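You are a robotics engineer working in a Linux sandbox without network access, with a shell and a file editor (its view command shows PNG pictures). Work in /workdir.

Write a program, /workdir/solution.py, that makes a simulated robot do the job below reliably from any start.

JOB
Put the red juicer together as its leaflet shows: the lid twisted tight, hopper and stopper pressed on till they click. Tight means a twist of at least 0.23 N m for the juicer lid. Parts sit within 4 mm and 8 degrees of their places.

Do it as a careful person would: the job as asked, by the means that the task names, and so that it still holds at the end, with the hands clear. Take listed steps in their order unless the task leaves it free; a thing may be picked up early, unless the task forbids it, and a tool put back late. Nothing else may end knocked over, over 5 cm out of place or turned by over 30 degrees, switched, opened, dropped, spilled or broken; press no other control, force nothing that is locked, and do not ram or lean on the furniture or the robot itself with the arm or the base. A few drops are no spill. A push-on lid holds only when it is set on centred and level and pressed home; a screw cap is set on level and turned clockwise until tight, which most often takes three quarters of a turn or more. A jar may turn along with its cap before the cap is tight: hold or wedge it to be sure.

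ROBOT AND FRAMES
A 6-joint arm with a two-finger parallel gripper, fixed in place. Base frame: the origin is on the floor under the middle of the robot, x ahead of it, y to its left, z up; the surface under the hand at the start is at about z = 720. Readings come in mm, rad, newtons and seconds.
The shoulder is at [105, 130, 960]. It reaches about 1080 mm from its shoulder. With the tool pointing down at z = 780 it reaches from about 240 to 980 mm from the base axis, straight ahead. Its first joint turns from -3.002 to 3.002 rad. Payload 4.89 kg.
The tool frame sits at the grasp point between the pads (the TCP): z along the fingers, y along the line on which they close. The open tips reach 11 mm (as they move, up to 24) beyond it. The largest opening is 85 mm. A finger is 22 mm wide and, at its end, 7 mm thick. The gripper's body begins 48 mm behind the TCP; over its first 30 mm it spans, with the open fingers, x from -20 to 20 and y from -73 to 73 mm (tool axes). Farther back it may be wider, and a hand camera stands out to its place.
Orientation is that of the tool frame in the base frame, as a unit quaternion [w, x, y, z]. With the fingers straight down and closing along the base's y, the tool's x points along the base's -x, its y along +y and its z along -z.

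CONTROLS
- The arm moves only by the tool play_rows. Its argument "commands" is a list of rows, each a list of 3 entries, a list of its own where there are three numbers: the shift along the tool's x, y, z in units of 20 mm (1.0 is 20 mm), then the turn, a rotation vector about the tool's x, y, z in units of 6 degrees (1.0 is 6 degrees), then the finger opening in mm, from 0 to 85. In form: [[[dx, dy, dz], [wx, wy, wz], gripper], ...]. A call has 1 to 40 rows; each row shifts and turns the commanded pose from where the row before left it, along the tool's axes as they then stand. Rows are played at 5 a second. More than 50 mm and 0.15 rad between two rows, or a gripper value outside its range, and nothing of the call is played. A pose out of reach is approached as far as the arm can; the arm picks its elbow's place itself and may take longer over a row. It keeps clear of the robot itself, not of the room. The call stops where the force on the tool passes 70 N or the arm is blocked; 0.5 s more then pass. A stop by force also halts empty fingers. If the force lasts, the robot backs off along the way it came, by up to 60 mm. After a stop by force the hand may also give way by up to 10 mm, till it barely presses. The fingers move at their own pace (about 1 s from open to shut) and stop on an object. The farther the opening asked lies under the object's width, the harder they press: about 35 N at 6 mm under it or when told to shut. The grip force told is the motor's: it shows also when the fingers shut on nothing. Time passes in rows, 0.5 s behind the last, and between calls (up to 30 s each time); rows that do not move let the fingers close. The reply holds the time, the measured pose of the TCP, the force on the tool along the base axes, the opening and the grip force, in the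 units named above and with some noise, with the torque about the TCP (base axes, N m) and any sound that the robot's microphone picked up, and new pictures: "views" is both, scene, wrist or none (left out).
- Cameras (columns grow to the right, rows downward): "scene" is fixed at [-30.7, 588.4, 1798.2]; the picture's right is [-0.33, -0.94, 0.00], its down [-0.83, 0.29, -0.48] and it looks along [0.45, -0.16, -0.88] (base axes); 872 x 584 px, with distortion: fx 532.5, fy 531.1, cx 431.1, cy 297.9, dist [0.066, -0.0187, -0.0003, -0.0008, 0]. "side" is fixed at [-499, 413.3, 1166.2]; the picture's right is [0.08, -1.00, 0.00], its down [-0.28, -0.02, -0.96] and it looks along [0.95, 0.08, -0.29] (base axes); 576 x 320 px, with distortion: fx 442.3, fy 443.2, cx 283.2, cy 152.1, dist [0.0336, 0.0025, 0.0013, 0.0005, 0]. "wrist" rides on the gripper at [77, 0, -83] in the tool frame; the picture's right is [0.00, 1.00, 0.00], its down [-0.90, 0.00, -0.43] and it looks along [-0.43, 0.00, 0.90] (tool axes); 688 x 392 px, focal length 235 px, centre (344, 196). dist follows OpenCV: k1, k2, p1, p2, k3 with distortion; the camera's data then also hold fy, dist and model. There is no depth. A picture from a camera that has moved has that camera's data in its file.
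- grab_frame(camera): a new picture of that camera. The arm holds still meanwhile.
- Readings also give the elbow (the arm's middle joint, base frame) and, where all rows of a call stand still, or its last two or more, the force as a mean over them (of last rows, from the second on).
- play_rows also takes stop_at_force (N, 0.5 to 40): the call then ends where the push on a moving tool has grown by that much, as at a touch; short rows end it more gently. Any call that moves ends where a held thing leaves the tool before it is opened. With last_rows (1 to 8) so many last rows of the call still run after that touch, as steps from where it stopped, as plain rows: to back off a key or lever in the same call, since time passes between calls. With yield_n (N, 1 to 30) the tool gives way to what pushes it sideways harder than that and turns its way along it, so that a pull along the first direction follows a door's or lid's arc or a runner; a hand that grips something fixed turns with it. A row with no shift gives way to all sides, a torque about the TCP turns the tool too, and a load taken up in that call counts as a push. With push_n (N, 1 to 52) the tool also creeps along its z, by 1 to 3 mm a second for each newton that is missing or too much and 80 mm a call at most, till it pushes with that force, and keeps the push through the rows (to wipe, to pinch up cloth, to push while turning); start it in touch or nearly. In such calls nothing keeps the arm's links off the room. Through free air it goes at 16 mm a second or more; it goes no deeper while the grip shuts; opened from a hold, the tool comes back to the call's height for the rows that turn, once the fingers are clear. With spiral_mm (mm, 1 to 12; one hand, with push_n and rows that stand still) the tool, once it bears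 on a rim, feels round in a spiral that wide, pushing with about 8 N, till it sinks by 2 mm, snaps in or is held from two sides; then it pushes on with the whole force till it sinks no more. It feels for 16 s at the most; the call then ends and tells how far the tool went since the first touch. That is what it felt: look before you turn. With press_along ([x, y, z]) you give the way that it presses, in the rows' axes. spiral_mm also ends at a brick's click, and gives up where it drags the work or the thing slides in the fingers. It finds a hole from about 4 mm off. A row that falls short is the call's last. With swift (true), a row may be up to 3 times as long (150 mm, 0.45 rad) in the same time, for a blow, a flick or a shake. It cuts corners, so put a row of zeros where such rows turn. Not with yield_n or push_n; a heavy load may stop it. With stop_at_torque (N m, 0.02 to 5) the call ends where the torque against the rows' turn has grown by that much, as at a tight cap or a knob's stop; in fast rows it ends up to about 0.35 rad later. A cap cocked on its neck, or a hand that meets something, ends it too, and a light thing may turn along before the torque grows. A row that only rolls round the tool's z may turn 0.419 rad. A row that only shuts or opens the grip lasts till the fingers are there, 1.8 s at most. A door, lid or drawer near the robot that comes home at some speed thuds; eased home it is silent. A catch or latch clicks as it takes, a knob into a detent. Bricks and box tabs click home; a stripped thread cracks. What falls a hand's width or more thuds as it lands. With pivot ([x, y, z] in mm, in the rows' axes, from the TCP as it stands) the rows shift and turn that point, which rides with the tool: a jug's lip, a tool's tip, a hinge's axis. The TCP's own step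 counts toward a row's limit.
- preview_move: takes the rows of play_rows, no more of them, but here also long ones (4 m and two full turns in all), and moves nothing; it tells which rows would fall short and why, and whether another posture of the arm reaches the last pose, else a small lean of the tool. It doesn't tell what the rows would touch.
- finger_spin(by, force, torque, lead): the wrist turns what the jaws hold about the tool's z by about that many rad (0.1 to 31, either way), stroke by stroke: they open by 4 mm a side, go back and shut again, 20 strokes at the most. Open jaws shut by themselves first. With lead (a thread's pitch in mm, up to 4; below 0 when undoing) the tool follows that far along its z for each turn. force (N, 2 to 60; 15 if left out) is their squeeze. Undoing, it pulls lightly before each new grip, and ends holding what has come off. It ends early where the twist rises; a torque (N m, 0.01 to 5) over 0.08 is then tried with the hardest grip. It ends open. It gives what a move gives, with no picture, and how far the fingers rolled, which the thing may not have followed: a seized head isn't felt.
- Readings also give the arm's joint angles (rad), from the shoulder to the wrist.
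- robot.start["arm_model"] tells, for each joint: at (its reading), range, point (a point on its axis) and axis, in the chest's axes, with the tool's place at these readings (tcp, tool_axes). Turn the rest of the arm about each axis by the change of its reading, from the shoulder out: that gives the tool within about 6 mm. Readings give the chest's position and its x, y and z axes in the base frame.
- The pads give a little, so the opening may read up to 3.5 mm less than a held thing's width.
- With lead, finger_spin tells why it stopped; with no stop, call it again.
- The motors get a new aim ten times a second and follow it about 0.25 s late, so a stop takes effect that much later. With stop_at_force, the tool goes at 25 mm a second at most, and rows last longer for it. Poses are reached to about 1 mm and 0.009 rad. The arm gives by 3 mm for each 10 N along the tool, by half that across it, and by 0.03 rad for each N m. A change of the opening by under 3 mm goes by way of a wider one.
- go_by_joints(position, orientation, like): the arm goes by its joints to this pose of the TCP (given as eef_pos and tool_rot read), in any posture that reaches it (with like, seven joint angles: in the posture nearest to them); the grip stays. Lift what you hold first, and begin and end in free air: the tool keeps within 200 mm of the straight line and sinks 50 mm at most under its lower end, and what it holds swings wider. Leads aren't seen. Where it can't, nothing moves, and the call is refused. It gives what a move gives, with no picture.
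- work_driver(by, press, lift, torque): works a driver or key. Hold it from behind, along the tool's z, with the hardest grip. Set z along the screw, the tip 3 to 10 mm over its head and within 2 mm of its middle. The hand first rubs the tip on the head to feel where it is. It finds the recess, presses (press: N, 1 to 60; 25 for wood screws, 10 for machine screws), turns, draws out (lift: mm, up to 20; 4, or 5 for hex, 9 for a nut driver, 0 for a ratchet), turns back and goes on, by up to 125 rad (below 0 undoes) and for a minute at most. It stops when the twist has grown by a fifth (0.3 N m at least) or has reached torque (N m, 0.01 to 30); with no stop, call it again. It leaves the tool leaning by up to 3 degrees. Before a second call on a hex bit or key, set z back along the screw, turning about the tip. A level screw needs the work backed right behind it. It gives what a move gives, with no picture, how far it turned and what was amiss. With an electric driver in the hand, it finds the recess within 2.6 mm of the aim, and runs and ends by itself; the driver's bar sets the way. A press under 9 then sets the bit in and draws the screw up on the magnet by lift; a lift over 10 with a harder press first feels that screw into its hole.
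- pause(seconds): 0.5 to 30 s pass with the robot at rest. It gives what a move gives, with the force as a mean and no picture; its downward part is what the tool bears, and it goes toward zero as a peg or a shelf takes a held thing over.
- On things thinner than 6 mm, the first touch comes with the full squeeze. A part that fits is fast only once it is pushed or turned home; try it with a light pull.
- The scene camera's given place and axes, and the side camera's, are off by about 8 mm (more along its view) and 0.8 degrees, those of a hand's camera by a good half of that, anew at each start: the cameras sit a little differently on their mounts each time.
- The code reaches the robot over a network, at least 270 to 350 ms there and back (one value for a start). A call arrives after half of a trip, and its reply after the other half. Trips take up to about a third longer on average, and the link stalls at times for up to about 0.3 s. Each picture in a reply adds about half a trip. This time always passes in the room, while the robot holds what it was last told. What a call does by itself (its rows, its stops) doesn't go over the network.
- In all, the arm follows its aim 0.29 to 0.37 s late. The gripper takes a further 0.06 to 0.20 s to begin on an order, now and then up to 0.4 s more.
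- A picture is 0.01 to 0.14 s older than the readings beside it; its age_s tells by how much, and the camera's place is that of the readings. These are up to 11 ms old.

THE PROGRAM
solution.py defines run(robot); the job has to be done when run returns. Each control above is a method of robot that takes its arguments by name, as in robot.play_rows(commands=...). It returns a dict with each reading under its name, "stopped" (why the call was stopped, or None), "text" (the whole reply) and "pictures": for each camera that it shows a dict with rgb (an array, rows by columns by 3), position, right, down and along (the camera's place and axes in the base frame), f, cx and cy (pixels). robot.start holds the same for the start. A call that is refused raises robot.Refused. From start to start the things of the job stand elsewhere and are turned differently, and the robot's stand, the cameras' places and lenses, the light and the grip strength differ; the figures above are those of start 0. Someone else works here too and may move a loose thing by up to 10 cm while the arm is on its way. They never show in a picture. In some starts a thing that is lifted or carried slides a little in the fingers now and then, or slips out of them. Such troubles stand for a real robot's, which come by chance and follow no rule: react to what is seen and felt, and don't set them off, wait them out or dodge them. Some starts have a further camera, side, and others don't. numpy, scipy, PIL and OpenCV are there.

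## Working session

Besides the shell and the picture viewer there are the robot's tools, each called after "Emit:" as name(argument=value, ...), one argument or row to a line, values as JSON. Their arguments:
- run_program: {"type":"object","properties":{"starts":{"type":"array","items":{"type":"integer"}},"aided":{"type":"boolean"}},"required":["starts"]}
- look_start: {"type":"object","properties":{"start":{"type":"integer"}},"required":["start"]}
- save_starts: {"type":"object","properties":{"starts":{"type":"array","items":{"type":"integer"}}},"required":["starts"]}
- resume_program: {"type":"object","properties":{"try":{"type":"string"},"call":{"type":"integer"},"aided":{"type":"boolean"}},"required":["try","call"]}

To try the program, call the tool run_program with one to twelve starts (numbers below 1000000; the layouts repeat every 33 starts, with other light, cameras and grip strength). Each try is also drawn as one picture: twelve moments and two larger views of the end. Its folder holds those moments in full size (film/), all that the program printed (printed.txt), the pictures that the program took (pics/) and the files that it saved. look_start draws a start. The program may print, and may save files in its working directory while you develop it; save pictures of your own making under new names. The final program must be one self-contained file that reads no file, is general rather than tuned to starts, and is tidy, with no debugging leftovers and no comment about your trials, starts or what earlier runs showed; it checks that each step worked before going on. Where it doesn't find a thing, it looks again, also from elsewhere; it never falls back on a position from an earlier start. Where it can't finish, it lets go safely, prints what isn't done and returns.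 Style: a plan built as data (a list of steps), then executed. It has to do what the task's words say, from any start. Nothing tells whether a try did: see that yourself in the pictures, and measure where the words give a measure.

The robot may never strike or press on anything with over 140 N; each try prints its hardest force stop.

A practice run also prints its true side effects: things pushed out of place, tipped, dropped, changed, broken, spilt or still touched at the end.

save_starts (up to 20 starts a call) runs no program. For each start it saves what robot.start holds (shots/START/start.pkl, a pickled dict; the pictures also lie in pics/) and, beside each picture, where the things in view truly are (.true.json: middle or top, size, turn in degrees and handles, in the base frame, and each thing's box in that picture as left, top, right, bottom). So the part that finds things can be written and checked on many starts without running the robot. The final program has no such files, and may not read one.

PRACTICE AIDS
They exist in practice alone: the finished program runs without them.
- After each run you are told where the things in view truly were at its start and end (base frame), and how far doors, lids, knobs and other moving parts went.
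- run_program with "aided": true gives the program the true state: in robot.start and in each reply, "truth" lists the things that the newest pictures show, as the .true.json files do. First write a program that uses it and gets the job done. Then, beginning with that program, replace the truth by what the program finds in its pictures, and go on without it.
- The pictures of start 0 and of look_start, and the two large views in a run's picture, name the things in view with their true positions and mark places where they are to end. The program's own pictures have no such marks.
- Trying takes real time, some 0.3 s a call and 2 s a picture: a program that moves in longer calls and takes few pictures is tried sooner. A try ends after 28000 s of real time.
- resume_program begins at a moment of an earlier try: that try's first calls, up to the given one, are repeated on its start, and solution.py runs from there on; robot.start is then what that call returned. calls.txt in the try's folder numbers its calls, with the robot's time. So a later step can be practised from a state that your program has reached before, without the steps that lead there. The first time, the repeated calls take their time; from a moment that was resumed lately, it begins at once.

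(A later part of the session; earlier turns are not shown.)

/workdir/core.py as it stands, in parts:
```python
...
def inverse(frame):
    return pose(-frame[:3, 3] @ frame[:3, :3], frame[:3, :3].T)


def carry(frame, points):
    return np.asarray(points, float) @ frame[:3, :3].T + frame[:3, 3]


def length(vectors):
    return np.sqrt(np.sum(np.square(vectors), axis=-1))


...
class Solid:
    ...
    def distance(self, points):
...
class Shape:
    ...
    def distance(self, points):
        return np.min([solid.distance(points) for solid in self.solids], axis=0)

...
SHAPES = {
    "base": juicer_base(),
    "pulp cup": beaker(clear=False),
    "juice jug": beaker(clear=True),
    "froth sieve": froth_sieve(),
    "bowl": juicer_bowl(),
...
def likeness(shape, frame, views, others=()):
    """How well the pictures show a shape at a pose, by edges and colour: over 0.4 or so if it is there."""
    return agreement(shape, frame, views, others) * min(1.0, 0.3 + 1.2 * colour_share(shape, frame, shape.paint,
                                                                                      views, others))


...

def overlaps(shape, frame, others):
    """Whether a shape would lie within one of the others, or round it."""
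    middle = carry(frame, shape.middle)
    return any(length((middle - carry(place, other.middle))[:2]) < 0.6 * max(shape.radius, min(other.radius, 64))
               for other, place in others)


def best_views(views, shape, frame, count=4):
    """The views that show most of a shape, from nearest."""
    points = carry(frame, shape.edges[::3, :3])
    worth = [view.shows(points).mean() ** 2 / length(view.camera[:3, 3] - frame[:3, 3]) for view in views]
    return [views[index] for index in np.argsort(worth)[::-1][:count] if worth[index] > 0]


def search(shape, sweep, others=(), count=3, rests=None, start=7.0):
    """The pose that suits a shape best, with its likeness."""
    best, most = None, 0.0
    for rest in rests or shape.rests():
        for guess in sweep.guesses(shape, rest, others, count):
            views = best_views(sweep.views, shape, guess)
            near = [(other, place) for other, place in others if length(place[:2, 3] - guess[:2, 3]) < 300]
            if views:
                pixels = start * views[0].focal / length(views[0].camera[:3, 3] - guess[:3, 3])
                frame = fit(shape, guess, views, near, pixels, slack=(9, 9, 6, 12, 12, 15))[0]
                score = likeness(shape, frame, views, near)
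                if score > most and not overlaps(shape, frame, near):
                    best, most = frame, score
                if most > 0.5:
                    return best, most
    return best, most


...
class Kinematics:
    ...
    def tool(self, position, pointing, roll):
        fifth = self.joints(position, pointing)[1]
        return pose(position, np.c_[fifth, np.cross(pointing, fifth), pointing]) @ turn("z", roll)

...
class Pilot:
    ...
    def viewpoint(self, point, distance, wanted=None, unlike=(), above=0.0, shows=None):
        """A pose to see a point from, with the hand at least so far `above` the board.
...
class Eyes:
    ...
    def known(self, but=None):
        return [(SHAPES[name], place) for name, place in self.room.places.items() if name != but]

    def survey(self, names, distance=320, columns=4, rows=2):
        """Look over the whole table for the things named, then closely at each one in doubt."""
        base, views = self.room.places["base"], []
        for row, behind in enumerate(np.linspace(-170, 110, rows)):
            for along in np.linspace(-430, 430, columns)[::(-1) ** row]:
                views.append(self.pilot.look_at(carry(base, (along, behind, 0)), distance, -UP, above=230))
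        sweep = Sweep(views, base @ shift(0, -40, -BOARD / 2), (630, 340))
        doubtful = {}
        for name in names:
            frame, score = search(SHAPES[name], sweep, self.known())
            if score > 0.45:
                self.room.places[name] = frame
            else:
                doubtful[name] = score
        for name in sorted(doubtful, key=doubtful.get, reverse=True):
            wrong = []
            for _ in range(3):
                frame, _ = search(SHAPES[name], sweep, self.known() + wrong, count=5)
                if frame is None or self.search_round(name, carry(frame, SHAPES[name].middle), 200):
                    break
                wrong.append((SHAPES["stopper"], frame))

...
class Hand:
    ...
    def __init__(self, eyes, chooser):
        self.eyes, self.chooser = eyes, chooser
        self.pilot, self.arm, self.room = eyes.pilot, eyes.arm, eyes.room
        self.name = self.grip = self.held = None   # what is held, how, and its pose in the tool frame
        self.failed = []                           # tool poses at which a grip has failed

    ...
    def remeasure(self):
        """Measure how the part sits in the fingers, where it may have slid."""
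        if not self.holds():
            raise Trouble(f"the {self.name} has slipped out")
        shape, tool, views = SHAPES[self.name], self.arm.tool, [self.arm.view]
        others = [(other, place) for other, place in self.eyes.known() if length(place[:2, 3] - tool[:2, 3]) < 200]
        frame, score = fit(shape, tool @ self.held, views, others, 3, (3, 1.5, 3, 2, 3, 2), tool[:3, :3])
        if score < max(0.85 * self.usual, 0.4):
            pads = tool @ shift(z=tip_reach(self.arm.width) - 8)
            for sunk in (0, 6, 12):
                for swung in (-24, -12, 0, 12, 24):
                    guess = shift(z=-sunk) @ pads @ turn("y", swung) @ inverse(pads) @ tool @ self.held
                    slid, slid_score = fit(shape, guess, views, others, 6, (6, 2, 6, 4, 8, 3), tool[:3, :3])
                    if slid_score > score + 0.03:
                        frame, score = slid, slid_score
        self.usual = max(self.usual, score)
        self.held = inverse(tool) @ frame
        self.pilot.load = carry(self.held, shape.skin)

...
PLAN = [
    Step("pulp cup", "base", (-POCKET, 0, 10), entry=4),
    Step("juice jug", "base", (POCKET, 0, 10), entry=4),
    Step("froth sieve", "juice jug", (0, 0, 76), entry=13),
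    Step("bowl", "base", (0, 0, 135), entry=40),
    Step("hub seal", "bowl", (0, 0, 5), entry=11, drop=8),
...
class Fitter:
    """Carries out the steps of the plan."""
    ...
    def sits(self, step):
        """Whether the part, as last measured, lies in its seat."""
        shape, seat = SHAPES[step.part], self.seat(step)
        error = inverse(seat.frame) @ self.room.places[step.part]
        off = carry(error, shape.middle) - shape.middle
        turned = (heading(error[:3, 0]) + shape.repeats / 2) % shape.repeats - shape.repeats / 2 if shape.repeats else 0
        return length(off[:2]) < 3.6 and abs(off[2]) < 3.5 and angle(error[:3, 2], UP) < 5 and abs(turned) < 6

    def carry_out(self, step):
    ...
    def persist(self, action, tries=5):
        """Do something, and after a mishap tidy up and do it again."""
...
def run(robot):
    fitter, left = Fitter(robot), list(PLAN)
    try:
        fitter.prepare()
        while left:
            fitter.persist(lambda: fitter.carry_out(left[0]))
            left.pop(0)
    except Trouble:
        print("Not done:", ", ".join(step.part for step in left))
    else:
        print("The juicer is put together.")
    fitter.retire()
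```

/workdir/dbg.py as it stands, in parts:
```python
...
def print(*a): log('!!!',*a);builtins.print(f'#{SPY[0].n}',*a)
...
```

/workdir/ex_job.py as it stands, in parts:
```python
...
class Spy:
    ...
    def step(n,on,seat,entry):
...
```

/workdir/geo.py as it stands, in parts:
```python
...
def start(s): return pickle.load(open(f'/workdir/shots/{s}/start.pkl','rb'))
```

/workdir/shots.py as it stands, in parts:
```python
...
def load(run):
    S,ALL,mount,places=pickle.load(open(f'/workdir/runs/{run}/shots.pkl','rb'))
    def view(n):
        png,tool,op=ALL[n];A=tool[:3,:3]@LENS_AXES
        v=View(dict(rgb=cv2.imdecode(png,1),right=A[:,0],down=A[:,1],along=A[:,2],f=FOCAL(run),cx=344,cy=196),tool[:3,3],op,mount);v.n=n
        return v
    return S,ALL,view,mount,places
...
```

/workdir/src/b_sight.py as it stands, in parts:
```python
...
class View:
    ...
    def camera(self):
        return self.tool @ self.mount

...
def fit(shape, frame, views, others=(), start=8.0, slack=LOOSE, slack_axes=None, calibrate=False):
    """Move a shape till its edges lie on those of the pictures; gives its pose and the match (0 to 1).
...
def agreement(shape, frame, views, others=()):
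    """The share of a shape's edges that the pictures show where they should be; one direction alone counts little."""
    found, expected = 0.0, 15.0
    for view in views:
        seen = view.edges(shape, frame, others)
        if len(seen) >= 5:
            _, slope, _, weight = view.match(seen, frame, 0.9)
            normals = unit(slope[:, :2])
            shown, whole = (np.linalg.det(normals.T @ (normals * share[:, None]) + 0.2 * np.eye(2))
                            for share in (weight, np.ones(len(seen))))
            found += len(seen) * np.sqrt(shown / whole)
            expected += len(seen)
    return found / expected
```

View /workdir/v/a.png

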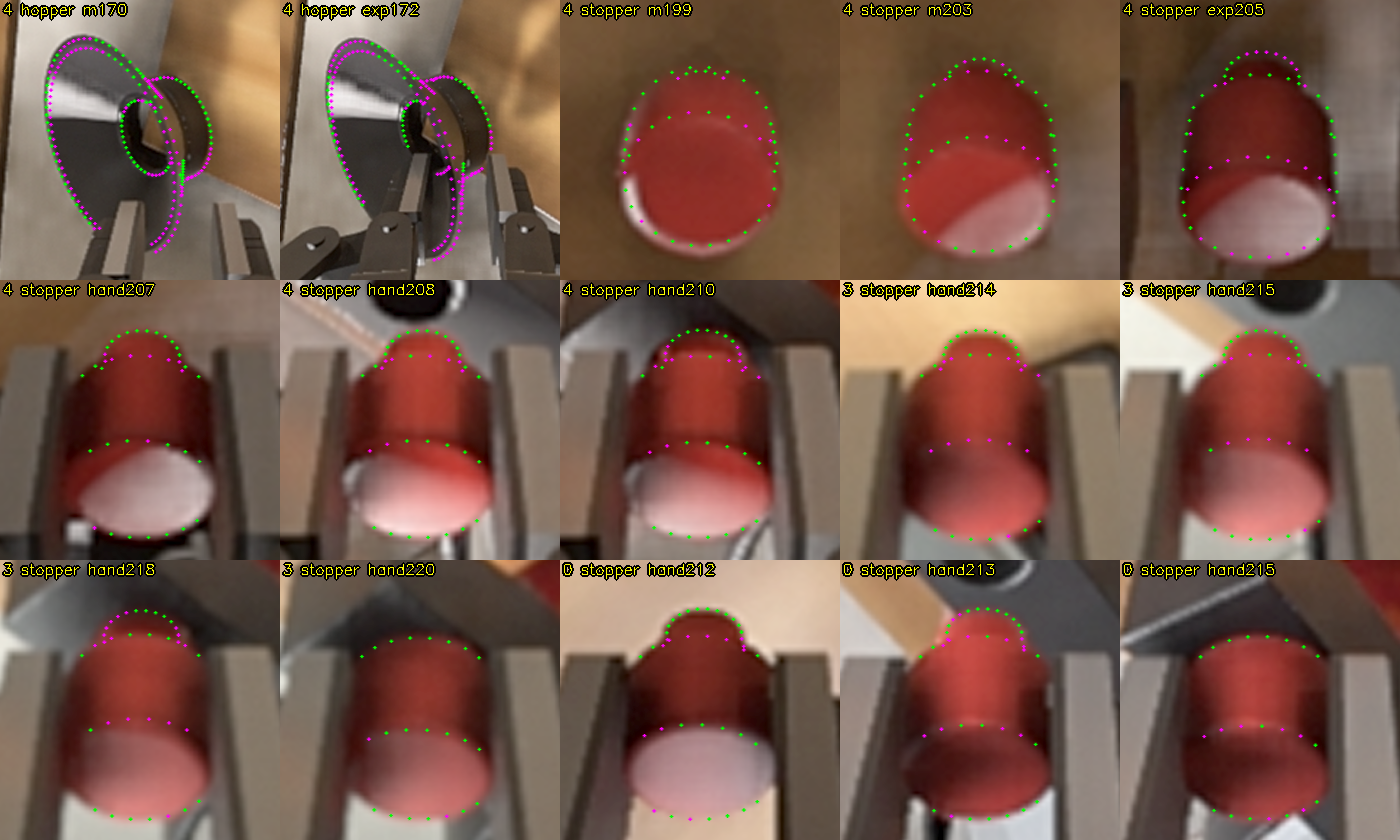

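```bash
cd /workdir && cat > ed.py <<'E'
def sub(path,a,b):
    path='/workdir/src/'+path if path[1]=='_' else path
    s=open(path).read();assert s.count(a)==1,(path,a[:60],s.count(a));open(path,'w').write(s.replace(a,b))
def between(path,a,b,new):
    path='/workdir/src/'+path if path[1]=='_' else path
    s=open(path).read();assert s.count(a)==1,(path,a,s.count(a));i=s.index(a);j=s.index(b,i+1) if b else len(s);open(path,'w').write(s[:i]+new+s[j:])
E
python3 - <<'E'
from ed import *
sub('b_sight.py','found, expected = 0.0, 15.0','found, expected = 0.0, min(15.0, 0.1 * len(shape.edges))')
between('c_find.py','def overlaps','def best_views','''def overlaps(shape, frame, others):
    """Whether a shape would lie within one of the others, round it or through it."""
    middle, skin = carry(frame, shape.middle), carry(frame, shape.skin)
    return any(length((middle - carry(place, other.middle))[:2]) < 0.6 * max(shape.radius, min(other.radius, 64))
               or np.mean(other.distance(carry(inverse(place), skin)) < 0) > 0.07 for other, place in others
               if length(middle - carry(place, other.middle)) < shape.reach + other.reach)


''')
sub('c_find.py','score = likeness(shape, frame, views, near)\n','score = likeness(shape, frame, views, near) * (1.0 if rest[2, 2] > 0.99 else 0.88)\n')
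sub('g_eyes.py','frame, score = search(SHAPES[name], sweep, self.known())\n','frame, score = search(SHAPES[name], sweep, self.known(), rests=[np.eye(4)])\n')
sub('h_job.py','''        self.failed = []  ''','''        self.usual = 0.0                           # how well it has matched in the fingers
        self.failed = []  ''')
sub('h_job.py','''        frame, score = fit(shape, tool @ self.held, views, others, 3, (3, 1.5, 3, 2, 3, 2), tool[:3, :3])
''','''        rock = 0.4 if self.grip.width > 15 else 2.0  # pads on both sides of a part keep it parallel
        frame, score = fit(shape, tool @ self.held, views, others, 3, (3, 1, 3, rock, 3, 2), tool[:3, :3])
''')
sub('h_job.py','(6, 2, 6, 4, 8, 3)','(6, 2, 6, 2 * rock, 8, 3)')
sub('h_job.py','''        return length(off[:2]) < 3.6 and''','''        if step.finish == "press" and self.arm.clicked:
            return length(off) < 7
        return length(off[:2]) < 3.6 and''')
sub('h_job.py','''            fitter.persist(lambda: fitter.carry_out(left[0]))
''','''            fitter.arm.clicked = False
            fitter.persist(lambda: fitter.carry_out(left[0]))
''')
E
python3 build.py dbg.py && python3 - <<'E'
import sys;sys.path.insert(0,'/workdir')
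from core import *
import pickle,time,shots
S,ALL,view,mount,places=shots.load('011_start3')
class R: start=pickle.load(open('shots/3/start.pkl','rb'))
f=Fitter(R);f.room.board=places['base'][2,3]
for upto in (5,12):
    f.room.places={k:places[k] for k in ['base']+[s.part for s in PLAN[:upto]]}
    n=PLAN[upto-1].part;sh=SHAPES[n];m=carry(places[n],sh.middle);vs=[]
    for i in range(2):
        t=time.time();T=f.pilot.viewpoint(m,130+sh.reach,unlike=vs,shows=n)
        class V: camera=T@f.arm.mount
        vs.append(V);print(n,np.round(V.camera[:3,3]-m),round(time.time()-t,2))
E
```

```text
hub seal [-94.   8. 198.] 0.14
hub seal [ 15. -66. 208.] 0.12
stopper [-92.  -5. 111.] 0.16
stopper [ 27. -88. 193.] 0.19
```

Emit:
run_program(
  starts=[2,5,7,8,9,10,11,12,20,23,25,32],
)

```text
start 2: the program ran to its end; ended at 1072 s after 322 calls; force stops 0; side effects: none; picture: runs/012_start2/film.png
truly, at the start (base frame, mm): juice jug middle [720.0, 228.0, 772.0], turned 126.0 degrees; pulp cup middle [543.0, 303.0, 772.0], turned -59.0 degrees; froth sieve middle [339.0, 298.0, 731.0], turned 80.0 degrees; juicer bowl middle [329.0, 807.0, 762.0], turned -45.0 degrees; hub seal middle [495.0, 208.0, 725.0], turned 120.0 degrees; wiper frame middle [97.0, 865.0, 753.0], turned -112.0 degrees; strainer cone middle [745.0, 526.0, 762.0], turned 115.0 degrees; juicer auger middle [244.0, 399.0, 754.0], turned 144.0 degrees; food pusher middle [705.0, 600.0, 742.0], turned 148.0 degrees; juicer lid middle [191.0, 621.0, 770.0], turned -77.0 degrees; feed hopper middle [840.0, 276.0, 750.0], turned -112.0 degrees; drip stopper middle [756.0, 400.0, 739.0], turned 42.0 degrees
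truly, at the end (base frame, mm): juice jug middle [581.0, 460.0, 782.0], turned -45.0 degrees; pulp cup middle [418.0, 624.0, 782.0], turned 134.0 degrees; froth sieve middle [583.0, 459.0, 825.0], turned -45.0 degrees; juicer bowl middle [503.0, 541.0, 897.0], turned -45.0 degrees; hub seal middle [501.0, 542.0, 873.0], turned 122.0 degrees; wiper frame middle [502.0, 542.0, 894.0], turned -115.0 degrees; strainer cone middle [501.0, 543.0, 905.0], turned 115.0 degrees; juicer auger middle [501.0, 543.0, 912.0], turned -174.0 degrees; food pusher middle [501.0, 542.0, 1003.0], turned 155.0 degrees; juicer lid middle [501.0, 543.0, 961.0], turned -147.0 degrees; feed hopper middle [501.0, 543.0, 1012.0], turned -106.0 degrees; drip stopper middle [569.0, 475.0, 886.0], turned 112.0 degrees
#156 the auger does not go into its place
#195 the auger does not go into its place
#283 the pusher has slipped out
#321 The juicer is put together.

start 5: the program ran to its end; ended at 1379 s after 363 calls; force stops 0; side effects: none; picture: runs/012_start5/film.png
truly, at the start (base frame, mm): juice jug middle [613.0, 278.0, 772.0], turned -155.0 degrees; pulp cup middle [723.0, 236.0, 772.0], turned -64.0 degrees; froth sieve middle [723.0, 571.0, 739.0], turned 57.0 degrees; juicer bowl middle [329.0, 878.0, 762.0], turned -45.0 degrees; hub seal middle [201.0, 604.0, 729.0], turned -35.0 degrees; wiper frame middle [77.0, 933.0, 752.0], turned 22.0 degrees; strainer cone middle [677.0, 433.0, 765.0], turned -115.0 degrees; juicer auger middle [343.0, 469.0, 760.0], turned -139.0 degrees; food pusher middle [418.0, 338.0, 741.0], turned 131.0 degrees; juicer lid middle [163.0, 729.0, 770.0], turned -117.0 degrees; feed hopper middle [906.0, 405.0, 749.0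], turned 63.0 degrees; drip stopper middle [359.0, 568.0, 739.0], turned 83.0 degrees; packing ring middle [476.0, 448.0, 733.0], turned 135.0 degrees; juicer base middle [501.0, 614.0, 815.0], turned -45.0 degrees; oak board middle [469.0, 596.0, 724.0], turned -45.0 degrees
truly, at the end (base frame, mm): juice jug middle [581.0, 531.0, 782.0], turned 135.0 degrees; pulp cup middle [420.0, 694.0, 782.0], turned 135.0 degrees; froth sieve middle [581.0, 532.0, 825.0], turned -45.0 degrees; juicer bowl middle [502.0, 611.0, 897.0], turned -45.0 degrees; hub seal middle [501.0, 613.0, 873.0], turned -35.0 degrees; wiper frame middle [502.0, 612.0, 894.0], turned 20.0 degrees; strainer cone middle [501.0, 612.0, 905.0], turned -104.0 degrees; juicer auger middle [501.0, 613.0, 912.0], turned -171.0 degrees; food pusher middle [500.0, 613.0, 1003.0], turned -96.0 degrees; juicer lid middle [501.0, 613.0, 961.0], turned 154.0 degrees; feed hopper middle [501.0, 613.0, 1012.0], turned 73.0 degrees; drip stopper middle [568.0, 545.0, 886.0], turned 138.0 degrees
#158 the auger does not go into its place
#190 the auger does not go into its place
#222 the auger does not go into its place
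#255 the auger does not go into its place
#362 The juicer is put together.

start 7: the program ran to its end; ended at 886 s after 249 calls; force stops 0; side effects: none; picture: runs/012_start7/film.png
truly, at the start (base frame, mm): juice jug middle [431.0, 300.0, 770.0], turned -152.0 degrees; pulp cup middle [582.0, 158.0, 771.0], turned -141.0 degrees; froth sieve middle [519.0, 242.0, 739.0], turned -76.0 degrees; juicer bowl middle [329.0, 807.0, 762.0], turned -45.0 degrees; hub seal middle [312.0, 665.0, 733.0], turned -97.0 degrees; wiper frame middle [118.0, 805.0, 754.0], turned 128.0 degrees; strainer cone middle [766.0, 426.0, 765.0], turned 21.0 degrees; juicer auger middle [287.0, 357.0, 754.0], turned -127.0 degrees; food pusher middle [614.0, 586.0, 772.0], turned 120.0 degrees; juicer lid middle [158.0, 592.0, 770.0], turned -12.0 degrees; feed hopper middle [851.0, 191.0, 747.0], turned -26.0 degrees; drip stopper middle [240.0, 503.0, 731.0], turned 126.0 degrees; packing ring middle [476.0, 377.0, 733.0], turned 135.0 degrees
truly, at the end (base frame, mm): juice jug middle [582.0, 459.0, 782.0], turned 135.0 degrees; pulp cup middle [421.0, 624.0, 782.0], turned 135.0 degrees; froth sieve middle [583.0, 459.0, 825.0], turned 135.0 degrees; juicer bowl middle [668.0, 260.0, 762.0], turned 178.0 degrees; hub seal middle [312.0, 665.0, 733.0], turned -97.0 degrees; wiper frame middle [118.0, 805.0, 754.0], turned 128.0 degrees; strainer cone middle [766.0, 426.0, 765.0], turned 21.0 degrees; juicer auger middle [287.0, 357.0, 754.0], turned -127.0 degrees; food pusher middle [614.0, 586.0, 772.0], turned 120.0 degrees; juicer lid middle [157.0, 591.0, 770.0], turned -12.0 degrees; feed hopper middle [851.0, 191.0, 747.0], turned -26.0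 degrees; drip stopper middle [240.0, 503.0, 731.0], turned 126.0 degrees
#106 the bowl does not go into its place
#138 the bowl does not go into its place
#172 the bowl does not go into its place
#207 the bowl does not go into its place
#242 the bowl does not go into its place
#248 Not done: bowl, hub seal, wiper frame, strainer, auger, lid, hopper, pusher, stopper

start 8: the program ran to its end; ended at 1035 s after 272 calls; force stops 0; side effects: none; picture: runs/012_start8/film.png
truly, at the start (base frame, mm): juice jug middle [728.0, -320.0, 772.0], turned -90.0 degrees; pulp cup middle [650.0, -466.0, 772.0], turned 129.0 degrees; froth sieve middle [633.0, -270.0, 739.0], turned -90.0 degrees; juicer bowl middle [853.0, 238.0, 762.0], turned -90.0 degrees; hub seal middle [613.0, -95.0, 733.0], turned -2.0 degrees; wiper frame middle [687.0, 408.0, 754.0], turned 51.0 degrees; strainer cone middle [959.0, -107.0, 757.0], turned -124.0 degrees; juicer auger middle [526.0, 17.0, 754.0], turned 31.0 degrees; food pusher middle [556.0, -261.0, 764.0], turned 121.0 degrees; juicer lid middle [595.0, 154.0, 770.0], turned 84.0 degrees; feed hopper middle [893.0, -502.0, 750.0], turned 16.0 degrees; drip stopper middle [545.0, -156.0, 731.0], turned -109.0 degrees; juicer base middle [788.0, -70.0, 815.0], turned -90.0 degrees; packing ring middle [653.0, -170.0, 733.0], turned 90.0 degrees
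truly, at the end (base frame, mm): juice jug middle [787.0, -185.0, 782.0], turned -92.0 degrees; pulp cup middle [788.0, 43.0, 782.0], turned 90.0 degrees; froth sieve middle [788.0, -185.0, 825.0], turned -92.0 degrees; juicer bowl middle [705.0, -409.0, 762.0], turned 179.0 degrees; hub seal middle [612.0, -95.0, 733.0], turned -2.0 degrees; wiper frame middle [686.0, 408.0, 754.0], turned 51.0 degrees; strainer cone middle [959.0, -107.0, 757.0], turned -124.0 degrees; juicer auger middle [526.0, 17.0, 754.0], turned 31.0 degrees; food pusher middle [556.0, -261.0, 764.0], turned 121.0 degrees; juicer lid middle [594.0, 154.0, 770.0], turned 84.0 degrees; feed hopper middle [892.0, -502.0, 750.0], turned 16.0 degrees; drip stopper middle [545.0, -156.0, 731.0], turned -109.0 degrees
truly, parts that move: brown box back bottom flap turns from 90 (shut) to 0 (open) degrees: 0 at the start, 0 to 0 on the way, 0 at the end
#115 the bowl does not go into its place
#149 the bowl does not go into its place
#189 the bowl does not go into its place
#228 the bowl does not go into its place
#262 the bowl does not go into its place
#271 Not done: bowl, hub seal, wiper frame, strainer, auger, lid, hopper, pusher, stopper

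start 9: the program ran to its end; ended at 879 s after 238 calls; force stops 0; side effects: none; picture: runs/012_start9/film.png
truly, at the start (base frame, mm): juice jug middle [610.0, 396.0, 772.0], turned 79.0 degrees; pulp cup middle [754.0, 262.0, 772.0], turned -137.0 degrees; froth sieve middle [301.0, 526.0, 739.0], turned -133.0 degrees; juicer bowl middle [261.0, 872.0, 762.0], turned -47.0 degrees; hub seal middle [382.0, 437.0, 733.0], turned -128.0 degrees; wiper frame middle [48.0, 796.0, 754.0], turned -160.0 degrees; strainer cone middle [765.0, 505.0, 762.0], turned -139.0 degrees; juicer auger middle [596.0, 670.0, 758.0], turned -56.0 degrees; food pusher middle [274.0, 711.0, 772.0], turned 147.0 degrees; juicer lid middle [157.0, 673.0, 770.0], turned 135.0 degrees; feed hopper middle [674.0, 596.0, 746.0], turned -48.0 degrees; drip stopper middle [375.0, 503.0, 739.0], turned 114.0 degrees
truly, at the end (base frame, mm): juice jug middle [545.0, 497.0, 782.0], turned -45.0 degrees; pulp cup middle [384.0, 660.0, 782.0], turned 135.0 degrees; froth sieve middle [545.0, 497.0, 825.0], turned 134.0 degrees; juicer bowl middle [467.0, 577.0, 897.0], turned -44.0 degrees; hub seal middle [466.0, 577.0, 873.0], turned -127.0 degrees; wiper frame middle [466.0, 579.0, 894.0], turned 151.0 degrees; strainer cone middle [465.0, 577.0, 905.0], turned -136.0 degrees; juicer auger middle [465.0, 578.0, 912.0], turned -52.0 degrees; food pusher middle [274.0, 711.0, 772.0], turned 147.0 degrees; juicer lid middle [466.0, 578.0, 961.0], turned 59.0 degrees; feed hopper middle [679.0, 648.0, 742.0], turned -50.0 degrees; drip stopper middle [376.0, 503.0, 739.0], turned 114.0 degrees
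#133 the wiper frame does not go into its place
#218 the hopper is no longer where it was
#224 the hopper is no longer where it was
#228 the hopper is no longer where it was
#232 the hopper is no longer where it was
#236 the hopper is no longer where it was
#237 Not done: hopper, pusher, stopper

start 10: the program ran to its end; ended at 328 s after 74 calls; force stops 0; side effects: none; picture: runs/012_start10/film.png
truly, at the start (base frame, mm): juice jug middle [568.0, 190.0, 768.0], turned -175.0 degrees; pulp cup middle [763.0, 125.0, 772.0], turned 133.0 degrees; froth sieve middle [385.0, 462.0, 739.0], turned 48.0 degrees; juicer bowl middle [435.0, 771.0, 762.0], turned -45.0 degrees; hub seal middle [714.0, 642.0, 725.0], turned 157.0 degrees; wiper frame middle [234.0, 853.0, 754.0], turned 23.0 degrees; strainer cone middle [708.0, 258.0, 765.0], turned 120.0 degrees; juicer auger middle [472.0, 297.0, 754.0], turned -106.0 degrees; food pusher middle [544.0, 381.0, 772.0], turned 138.0 degrees; juicer lid middle [301.0, 668.0, 770.0], turned -174.0 degrees; feed hopper middle [858.0, 474.0, 746.0], turned -82.0 degrees; drip stopper middle [322.0, 492.0, 731.0], turned 158.0 degrees; juicer base middle [607.0, 508.0, 815.0], turned -45.0 degrees; oak board middle [575.0, 490.0, 724.0], turned -45.0 degrees; packing ring middle [582.0, 342.0, 733.0], turned 135.0 degrees
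truly, at the end (base frame, mm): juice jug middle [687.0, 344.0, 783.0], turned 0.0 degrees; pulp cup middle [526.0, 589.0, 782.0], turned 136.0 degrees; froth sieve middle [385.0, 462.0, 739.0], turned 48.0 degrees; juicer bowl middle [435.0, 771.0, 762.0], turned -45.0 degrees; hub seal middle [470.0, 401.0, 733.0], turned 174.0 degrees; wiper frame middle [234.0, 853.0, 754.0], turned 23.0 degrees; strainer cone middle [708.0, 257.0, 765.0], turned 121.0 degrees; juicer auger middle [472.0, 297.0, 754.0], turned -106.0 degrees; food pusher middle [544.0, 381.0, 772.0], turned 138.0 degrees; juicer lid middle [301.0, 667.0, 770.0], turned -174.0 degrees; feed hopper middle [858.0, 474.0, 746.0], turned -82.0 degrees; drip stopper middle [322.0, 492.0, 731.0], turned 158.0 degrees
#25 aside hub seal
#58 the juice jug has slipped out
#63 aside juice jug
#63 the juice jug can't be gripped where it lies
#66 aside juice jug
#66 the juice jug can't be gripped where it lies
#69 aside juice jug
#69 the juice jug can't be gripped where it lies
#72 aside juice jug
#72 the juice jug can't be gripped where it lies
#73 Not done: juice jug, froth sieve, bowl, hub seal, wiper frame, strainer, auger, lid, hopper, pusher, stopper

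start 11: the program ran to its end; ended at 153 s after 33 calls; force stops 0; side effects: none; picture: runs/012_start11/film.png
truly, at the start (base frame, mm): juice jug middle [735.0, 47.0, 772.0], turned -35.0 degrees; pulp cup middle [779.0, 160.0, 772.0], turned -117.0 degrees; froth sieve middle [547.0, 94.0, 731.0], turned 133.0 degrees; juicer bowl middle [435.0, 701.0, 762.0], turned -45.0 degrees; hub seal middle [448.0, 307.0, 732.0], turned 128.0 degrees; wiper frame middle [214.0, 627.0, 754.0], turned 40.0 degrees; strainer cone middle [920.0, 448.0, 757.0], turned 96.0 degrees; juicer auger middle [333.0, 399.0, 759.0], turned -129.0 degrees; food pusher middle [773.0, 556.0, 741.0], turned -36.0 degrees; juicer lid middle [345.0, 564.0, 770.0], turned -45.0 degrees; feed hopper middle [963.0, 188.0, 750.0], turned 56.0 degrees; drip stopper middle [581.0, 206.0, 739.0], turned -148.0 degrees
truly, at the end (base frame, mm): juice jug middle [735.0, 47.0, 772.0], turned -35.0 degrees; pulp cup middle [779.0, 160.0, 772.0], turned -117.0 degrees; froth sieve middle [547.0, 94.0, 731.0], turned 133.0 degrees; juicer bowl middle [435.0, 701.0, 762.0], turned -45.0 degrees; hub seal middle [448.0, 307.0, 732.0], turned 128.0 degrees; wiper frame middle [214.0, 627.0, 754.0], turned 40.0 degrees; strainer cone middle [920.0, 448.0, 757.0], turned 96.0 degrees; juicer auger middle [333.0, 399.0, 759.0], turned -129.0 degrees; food pusher middle [773.0, 556.0, 741.0], turned -36.0 degrees; juicer lid middle [345.0, 564.0, 770.0], turned -45.0 degrees; feed hopper middle [963.0, 188.0, 750.0], turned 56.0 degrees; drip stopper middle [581.0, 206.0, 739.0], turned -148.0 degrees
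#19 aside pusher
#19 the pusher can't be gripped where it lies
#22 aside pusher
#22 the pusher can't be gripped where it lies
#25 aside pusher
#25 the pusher can't be gripped where it lies
#28 aside pusher
#28 the pusher can't be gripped where it lies
#31 aside pusher
#31 the pusher can't be gripped where it lies
#32 Not done: pulp cup, juice jug, froth sieve, bowl, hub seal, wiper frame, strainer, auger, lid, hopper, pusher, stopper

start 12: the program ran to its end; ended at 709 s after 216 calls; force stops 0; side effects: none; picture: runs/012_start12/film.png
truly, at the start (base frame, mm): juice jug middle [796.0, 380.0, 772.0], turned -41.0 degrees; pulp cup middle [706.0, 181.0, 772.0], turned -171.0 degrees; froth sieve middle [498.0, 301.0, 736.0], turned 74.0 degrees; juicer bowl middle [400.0, 807.0, 762.0], turned -45.0 degrees; hub seal middle [385.0, 559.0, 733.0], turned -97.0 degrees; wiper frame middle [152.0, 711.0, 754.0], turned 40.0 degrees; strainer cone middle [855.0, 482.0, 762.0], turned -40.0 degrees; juicer auger middle [363.0, 416.0, 754.0], turned -73.0 degrees; food pusher middle [316.0, 515.0, 772.0], turned 152.0 degrees; juicer lid middle [310.0, 670.0, 770.0], turned -45.0 degrees; feed hopper middle [1008.0, 321.0, 746.0], turned 15.0 degrees; drip stopper middle [748.0, 505.0, 739.0], turned 68.0 degrees
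truly, at the end (base frame, mm): juice jug middle [652.0, 462.0, 782.0], turned -45.0 degrees; pulp cup middle [491.0, 625.0, 782.0], turned 135.0 degrees; froth sieve middle [653.0, 463.0, 825.0], turned -45.0 degrees; juicer bowl middle [572.0, 542.0, 897.0], turned -45.0 degrees; hub seal middle [571.0, 544.0, 873.0], turned -96.0 degrees; wiper frame middle [570.0, 545.0, 894.0], turned 43.0 degrees; strainer cone middle [572.0, 544.0, 905.0], turned -42.0 degrees; juicer auger middle [572.0, 543.0, 912.0], turned -55.0 degrees; food pusher middle [570.0, 543.0, 1003.0], turned 147.0 degrees; juicer lid middle [571.0, 544.0, 961.0], turned -142.0 degrees; feed hopper middle [571.0, 544.0, 1012.0], turned 13.0 degrees; drip stopper middle [639.0, 476.0, 886.0], turned 65.0 degrees
#215 The juicer is put together.

start 20: the program ran to its end; ended at 25 s after 3 calls; force stops 0; side effects: none; picture: runs/012_start20/film.png
truly, at the start (base frame, mm): juice jug middle [878.0, 250.0, 772.0], turned 138.0 degrees; pulp cup middle [885.0, 511.0, 770.0], turned -85.0 degrees; froth sieve middle [750.0, 241.0, 739.0], turned -46.0 degrees; juicer bowl middle [506.0, 771.0, 762.0], turned -45.0 degrees; hub seal middle [616.0, 254.0, 725.0], turned -160.0 degrees; wiper frame middle [298.0, 721.0, 754.0], turned 55.0 degrees; strainer cone middle [938.0, 115.0, 765.0], turned -124.0 degrees; juicer auger middle [436.0, 467.0, 762.0], turned -135.0 degrees; food pusher middle [329.0, 476.0, 741.0], turned -36.0 degrees; juicer lid middle [416.0, 635.0, 770.0], turned -45.0 degrees; feed hopper middle [948.0, 387.0, 750.0], turned 32.0 degrees; drip stopper middle [728.0, 593.0, 739.0], turned 174.0 degrees
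truly, at the end (base frame, mm): juice jug middle [878.0, 250.0, 772.0], turned 138.0 degrees; pulp cup middle [885.0, 511.0, 770.0], turned -85.0 degrees; froth sieve middle [750.0, 241.0, 739.0], turned -46.0 degrees; juicer bowl middle [506.0, 771.0, 762.0], turned -45.0 degrees; hub seal middle [616.0, 254.0, 725.0], turned -160.0 degrees; wiper frame middle [298.0, 721.0, 754.0], turned 55.0 degrees; strainer cone middle [938.0, 115.0, 765.0], turned -124.0 degrees; juicer auger middle [436.0, 467.0, 762.0], turned -135.0 degrees; food pusher middle [329.0, 476.0, 741.0], turned -36.0 degrees; juicer lid middle [416.0, 635.0, 770.0], turned -45.0 degrees; feed hopper middle [948.0, 387.0, 750.0], turned 32.0 degrees; drip stopper middle [728.0, 593.0, 739.0], turned 174.0 degrees
#2 Not done: pulp cup, juice jug, froth sieve, bowl, hub seal, wiper frame, strainer, auger, lid, hopper, pusher, stopper

start 23: the program ran to its end; ended at 175 s after 35 calls; force stops 0; side effects: none; picture: runs/012_start23/film.png
truly, at the start (base frame, mm): juice jug middle [411.0, 387.0, 770.0], turned -180.0 degrees; pulp cup middle [660.0, 211.0, 772.0], turned -119.0 degrees; froth sieve middle [733.0, 313.0, 739.0], turned 171.0 degrees; juicer bowl middle [364.0, 842.0, 762.0], turned -45.0 degrees; hub seal middle [268.0, 499.0, 725.0], turned 117.0 degrees; wiper frame middle [104.0, 779.0, 754.0], turned 73.0 degrees; strainer cone middle [781.0, 457.0, 765.0], turned -53.0 degrees; juicer auger middle [335.0, 454.0, 758.0], turned 161.0 degrees; food pusher middle [722.0, 671.0, 741.0], turned 138.0 degrees; juicer lid middle [202.0, 628.0, 770.0], turned -114.0 degrees; feed hopper middle [890.0, 233.0, 747.0], turned 25.0 degrees; drip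 stopper middle [653.0, 338.0, 739.0], turned 135.0 degrees
truly, at the end (base frame, mm): juice jug middle [411.0, 387.0, 770.0], turned -180.0 degrees; pulp cup middle [660.0, 211.0, 772.0], turned -119.0 degrees; froth sieve middle [733.0, 313.0, 739.0], turned 171.0 degrees; juicer bowl middle [364.0, 842.0, 762.0], turned -45.0 degrees; hub seal middle [268.0, 499.0, 725.0], turned 117.0 degrees; wiper frame middle [104.0, 779.0, 754.0], turned 73.0 degrees; strainer cone middle [781.0, 457.0, 765.0], turned -53.0 degrees; juicer auger middle [335.0, 454.0, 758.0], turned 161.0 degrees; food pusher middle [722.0, 671.0, 741.0], turned 138.0 degrees; juicer lid middle [202.0, 628.0, 770.0], turned -114.0 degrees; feed hopper middle [890.0, 233.0, 747.0], turned 25.0 degrees; drip stopper middle [653.0, 338.0, 739.0], turned 135.0 degrees
#21 aside pusher
#21 the pusher can't be gripped where it lies
#24 aside pusher
#24 the pusher can't be gripped where it lies
#27 aside pusher
#27 the pusher can't be gripped where it lies
#30 aside pusher
#30 the pusher can't be gripped where it lies
#33 aside pusher
#33 the pusher can't be gripped where it lies
#34 Not done: pulp cup, juice jug, froth sieve, bowl, hub seal, wiper frame, strainer, auger, lid, hopper, pusher, stopper

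start 25: the program ran to its end; ended at 568 s after 143 calls; force stops 3, the hardest at 100 N; side effects: juicer jug is still touched; juicer sieve is still touched; picture: runs/012_start25/film.png
truly, at the start (base frame, mm): juice jug middle [598.0, 656.0, 770.0], turned 54.0 degrees; pulp cup middle [634.0, 241.0, 772.0], turned -77.0 degrees; froth sieve middle [468.0, 330.0, 739.0], turned -62.0 degrees; juicer bowl middle [293.0, 842.0, 762.0], turned -45.0 degrees; hub seal middle [398.0, 491.0, 733.0], turned 52.0 degrees; wiper frame middle [9.0, 845.0, 753.0], turned -166.0 degrees; strainer cone middle [764.0, 458.0, 765.0], turned 96.0 degrees; juicer auger middle [288.0, 511.0, 762.0], turned -7.0 degrees; food pusher middle [220.0, 473.0, 742.0], turned -77.0 degrees; juicer lid middle [136.0, 601.0, 769.0], turned -77.0 degrees; feed hopper middle [856.0, 262.0, 747.0], turned 8.0 degrees; drip stopper middle [388.0, 378.0, 739.0], turned -176.0 degrees; packing ring middle [441.0, 412.0, 733.0], turned 135.0 degrees
truly, at the end (base frame, mm): juice jug middle [450.0, -8.0, 1037.0], turned -21.0 degrees; pulp cup middle [383.0, 660.0, 782.0], turned 134.0 degrees; froth sieve middle [453.0, -4.0, 1079.0], turned 159.0 degrees; juicer bowl middle [293.0, 842.0, 762.0], turned -45.0 degrees; hub seal middle [398.0, 492.0, 733.0], turned 53.0 degrees; wiper frame middle [9.0, 845.0, 753.0], turned -166.0 degrees; strainer cone middle [764.0, 458.0, 765.0], turned 96.0 degrees; juicer auger middle [288.0, 511.0, 762.0], turned -7.0 degrees; food pusher middle [220.0, 473.0, 742.0], turned -77.0 degrees; juicer lid middle [136.0, 601.0, 769.0], turned -77.0 degrees; feed hopper middle [856.0, 262.0, 747.0], turned 8.0 degrees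; drip stopper middle [388.0, 378.0, 739.0], turned -176.0 degrees
truly, parts that move: brown box back bottom flap turns from 90 (shut) to 0 (open) degrees: 0 at the start, 0 to 0 on the way, 0 at the end
#57 the juice jug does not sit in its place
#104 the froth sieve does not go into its place
#136 the froth sieve does not go into its place
#138 the arm was stopped on its way (stopped in row 15: the force on the tool passed its limit at 70 N (the readings are from after the stop); the commanded pose is now the measured one)
#140 the arm was stopped on its way (stopped in row 2: the force on the tool passed its limit at 70 N (the readings are from after the stop); the commanded pose is now the measured one)
#142 the arm was stopped on its way (stopped in row 3: the force on the tool passed its limit at 100 N (the readings are from after the stop); the commanded pose is now the measured one)
#142 Not done: froth sieve, bowl, hub seal, wiper frame, strainer, auger, lid, hopper, pusher, stopper

start 32: the program ran to its end; ended at 25 s after 3 calls; force stops 0; side effects: none; picture: runs/012_start32/film.png
truly, at the start (base frame, mm): juice jug middle [845.0, 132.0, 772.0], turned -140.0 degrees; pulp cup middle [877.0, 486.0, 772.0], turned -140.0 degrees; froth sieve middle [502.0, 421.0, 739.0], turned 36.0 degrees; juicer bowl middle [506.0, 771.0, 762.0], turned -45.0 degrees; hub seal middle [595.0, 207.0, 725.0], turned 165.0 degrees; wiper frame middle [235.0, 801.0, 752.0], turned 119.0 degrees; strainer cone middle [808.0, 252.0, 765.0], turned -57.0 degrees; juicer auger middle [443.0, 496.0, 762.0], turned -144.0 degrees; food pusher middle [779.0, 675.0, 741.0], turned -23.0 degrees; juicer lid middle [416.0, 635.0, 770.0],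 turned -45.0 degrees; feed hopper middle [1086.0, 299.0, 748.0], turned -34.0 degrees; drip stopper middle [714.0, 214.0, 739.0], turned -119.0 degrees
truly, at the end (base frame, mm): juice jug middle [845.0, 132.0, 772.0], turned -140.0 degrees; pulp cup middle [877.0, 486.0, 772.0], turned -140.0 degrees; froth sieve middle [502.0, 421.0, 739.0], turned 36.0 degrees; juicer bowl middle [506.0, 771.0, 762.0], turned -45.0 degrees; hub seal middle [595.0, 207.0, 725.0], turned 165.0 degrees; wiper frame middle [235.0, 801.0, 752.0], turned 119.0 degrees; strainer cone middle [808.0, 252.0, 765.0], turned -57.0 degrees; juicer auger middle [443.0, 496.0, 762.0], turned -144.0 degrees; food pusher middle [779.0, 675.0, 741.0], turned -23.0 degrees; juicer lid middle [416.0, 635.0, 770.0], turned -45.0 degrees; feed hopper middle [1086.0, 299.0, 748.0], turned -34.0 degrees; drip stopper middle [714.0, 214.0, 739.0], turned -119.0 degrees
#2 Not done: pulp cup, juice jug, froth sieve, bowl, hub seal, wiper frame, strainer, auger, lid, hopper, pusher, stopper
```

```bash
cd /workdir; cat runs/012_start20/log.txt | cut -c1-200; echo; sed -n '/===== bowl/,$p' runs/012_start7/log.txt | head -60 | cut -c1-220; grep calibrate runs/012_start*/log.txt | cut -c1-170
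```

```text
  #1 play14P  [527.7,191.5,1126.9]F[-0.7,0.3,-0.4] w85.1
  #2 play8P  [423.1,424.9,1126.4]F[-0.1,-0.1,0.4] w85.1
!!! Not done: pulp cup, juice jug, froth sieve, bowl, hub seal, wiper frame, strainer, auger, lid, hopper, pusher, stopper
  #3 play18  [451.0,0.8,1108.5]F[0.3,0.5,0.6] w85.1

===== bowl
  #82 play16P  [317.7,775.4,902.3]F[-0.2,0.3,0.1] w84.8
  #83 play15P  [360.8,808.0,901.8]F[0.6,0.4,-0.3] w84.8
measure bowl 327.5,808.2,726.4 y132 t0.0 0.53
pick bowl w4 pitch0 roll-6
  #84 play16P  [271.4,825.3,844.9]F[0.2,0.2,-0.2] w21.8
measure bowl 327.3,807.8,726.1 y132 t0.0 0.5
  #85 play1 stop6 [273.7,825.8,805.4]F[0.9,-0.2,0.7] w21.8
  #86 play2P stop6 [272.0,825.9,796.3]F[0.1,0.3,-0.3] w21.8
  #87 play4  [271.9,825.7,796.5]F[-0.5,-0.7,-0.4] w3.9
  #88 play3P  [271.5,825.5,832.0]F[0.1,0.0,-1.7] w3.9
inhand [0.5,1.2,0.1]r[0.2,-0.3,2.2] at 324.8,807.5,761.5 y134 t0.5 0.54
  #89 play40  [532.2,548.1,1001.7]F[0.9,0.1,-1.6] w3.9
  #90 play5P  [554.9,523.2,987.7]F[0.9,-0.5,-2.1] w3.9
inhand [0.9,1.7,0.1]r[0.2,-0.3,2.8] at 501.3,541.4,918.0 y-45 t0.2 0.6
lower 500.6,542.1,861.1 y-46 t0.0 drop 0.0
  #91 play2 stop6 [552.8,523.1,973.4]F[0.4,0.8,-3.2] w3.9
  #92 play2 stop6 [554.1,523.4,974.3]F[0.5,0.0,-2.2] w3.9
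  #93 play2P stop5 [553.7,523.8,943.3]F[-0.2,-0.2,-1.8] w3.9 stopped in row 1: FORCE
inhand [0.9,1.8,0.2]r[0.2,-0.4,2.9] at 500.5,542.4,873.5 y-45 t0.1 0.6
  #94 play8 push10 spir4 [552.3,524.2,940.9]F[1.7,1.8,4.6] w3.9 the tool went since the first touch: [-1.2, 0.4, -2.3]
  #95 play2P  [552.3,524.3,940.9]F[2.2,2.1,5.2] w3.9
inhand [1.5,0.9,0.5]r[-1.0,-1.0,2.8] at 500.2,542.3,870.5 y-49 t3.6 0.6
  #96 play2P  [551.6,523.7,975.4]F[0.1,0.6,-3.0] w3.9
inhand [1.5,0.6,0.3]r[-1.0,-1.0,3.0] at 498.8,541.1,905.0 y-48 t3.8 0.57
  #97 play2 stop6 [553.9,522.6,974.1]F[-0.4,0.1,-1.7] w3.9
  #98 play2P stop5 [553.4,522.7,943.2]F[0.0,0.5,-2.0] w3.9 stopped in row 1: FORCE
inhand [1.6,0.7,0.4]r[-1.0,-1.1,3.0] at 500.5,542.1,873.7 y-46 t0.0 0.61
  #99 play8 push10 spir4 [552.0,522.1,942.2]F[-0.2,2.8,6.0] w3.9 the tool went since the first touch: [-1.4, -0.8, -0.9]
  #100 play2P  [552.0,522.0,942.2]F[-0.4,2.6,6.0] w3.9
inhand [1.4,0.2,0.9]r[-1.7,-0.9,3.1] at 500.1,543.6,872.7 y-49 t1.3 0.6
  #101 play2P  [552.7,520.1,974.7]F[0.3,-0.3,-2.1] w3.9
inhand [1.4,0.1,0.8]r[-1.7,-0.9,3.1] at 500.8,541.5,905.0 y-49 t1.3 0.58
  #102 play2 stop6 [553.2,522.0,973.8]F[-0.2,-0.1,-2.7] w3.9
  #103 play2P stop5 [554.0,523.1,943.2]F[0.2,0.4,-3.1] w3.9 stopped in row 1: FORCE
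inhand [1.5,0.1,0.8]r[-1.8,-1.0,3.1] at 501.4,542.9,873.6 y-46 t0.1 0.6
  #104 play8 push10 spir4 [550.2,522.1,942.3]F[2.2,0.7,5.2] w3.9 the tool went since the first touch: [-3.7, -1.1, -0.6]
  #105 play2P  [550.2,522.1,942.3]F[2.2,0.8,5.2] w3.9
inhand [2.1,-0.2,0.6]r[-2.0,-1.6,3.3] at 499.4,543.9,872.1 y-49 t1.2 0.6
  #106 play2P  [549.4,520.9,974.6]F[-0.1,-0.6,-2.1] w3.9
inhand [1.9,-0.3,0.5]r[-2.1,-1.5,3.2] at 498.2,542.9,904.5 y-49 t1.0 0.6
!!! the bowl does not go into its place
  #107 play2P  [549.9,521.2,985.3]F[0.5,-0.3,-1.5] w3.9
inhand [1.9,-0.3,0.5]r[-2.1,-1.5,3.2] at 498.7,543.2,915.2 y-49 t1.0 0.58
  #108 play18P  [719.3,284.1,814.0]F[0.6,0.6,-1.2] w3.9
inhand [2.1,-0.9,-1.1]r[-2.2,-2.0,3.7] at 668.3,260.1,742.7 y0 t0.5 0.5
lower 668.6,258.9,726.1 y0 t0.0 drop 0.0
  #109 play2 stop6 [720.2,283.3,801.7]F[0.3,0.7,-1.7] w3.9
  #110 play2 stop6 [721.0,281.9,801.8]F[0.3,0.5,-2.6] w3.9
  #111 play2 stop6 [721.3,282.9,802.2]F[0.5,-0.2,-2.6] w3.9
  #112 play2 stop6 [720.4,281.6,802.1]F[0.3,0.6,-1.9] w3.9
  #113 play2P stop5 [720.4,282.5,796.7]F[-0.4,-0.3,-1.8] w3.9 stopped in row 2: FORCE
inhand [2.2,-0.9,-1.2]r[-2.2,-2.1,3.7] at 668.7,259.3,725.5 y-0 t0.4 0.49
lowered [0.1,0.4,-0.6]r[0.3,-0.2,-0.1]
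  #114 play3  [720.5,282.5,796.9]F[0.2,-0.7,0.3] w14.2
  #115 play1 stop12 [722.0,280.8,841.2]F[-0.1,-0.8,-0.2] w14.2
===== bowl
  #116 play4P  [654.7,290.8,900.3]F[0.3,0.1,0.1] w85.0
  #117 play15P  [642.5,237.7,901.5]F[-1.0,-0.2,1.0] w85.0
measure bowl 669.5,258.8,725.7 y2 t0.0 0.56
runs/012_start10/log.txt:calibrate True 613.8,510.9,723.1 y135 t0.0 606.3,507.0,726.4 y-45 t0.0 [2.5,-7.1,-7.5]r[-0.2,-0.5,0.7]
runs/012_start11/log.txt:calibrate True 603.2,438.3,733.9 y135 t0.0 608.2,437.9,732.7 y-45 t0.0 [-2.4,3.4,0.9]r[0.1,0.1,0.4]
runs/012_start12/log.txt:calibrate True 576.5,547.1,733.1 y135 t0.0 571.7,543.2,728.5 y-45 t0.0 [-2.9,-4.5,0.9]r[0.2,-0.1,0.1]
runs/012_start2/log.txt:calibrate True 505.1,542.4,720.3 y135 t0.0 500.3,542.4,726.1 y-45 t0.0 [-0.0,-1.2,-3.9]r[-0.0,0.5,0.1]
runs/012_start23/log.txt:calibrate True 544.2,578.7,721.3 y135 t0.0 535.8,577.9,726.4 y-45 t0.0 [2.6,2.6,0.9]r[0.0,-0.0,0.0]
runs/012_start25/log.txt:calibrate True 470.6,577.6,715.3 y135 t0.0 463.3,575.8,716.1 y-45 t0.0 [-0.2,-6.8,0.6]r[-0.5,0.6,0.1]
runs/012_start5/log.txt:calibrate True 506.0,613.5,717.1 y135 t0.0 500.2,613.1,724.7 y-45 t0.0 [1.9,-1.3,-7.4]r[0.1,-0.0,0.4]
runs/012_start7/log.txt:calibrate True 497.0,543.1,729.6 y134 t0.0 500.6,542.1,726.1 y-46 t0.0 [-1.3,4.7,3.0]r[0.3,-0.1,0.3]
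runs/012_start8/log.txt:calibrate True 785.4,-75.8,727.3 y89 t0.0 787.7,-70.2,727.5 y-91 t0.0 [3.7,0.4,0.7]r[-0.3,0.1,0.6]
runs/012_start9/log.txt:calibrate True 465.6,581.6,724.9 y135 t0.0 464.2,577.0,723.0 y-45 t0.0 [-2.9,-1.6,0.7]r[0.1,-0.0,0.3]
```

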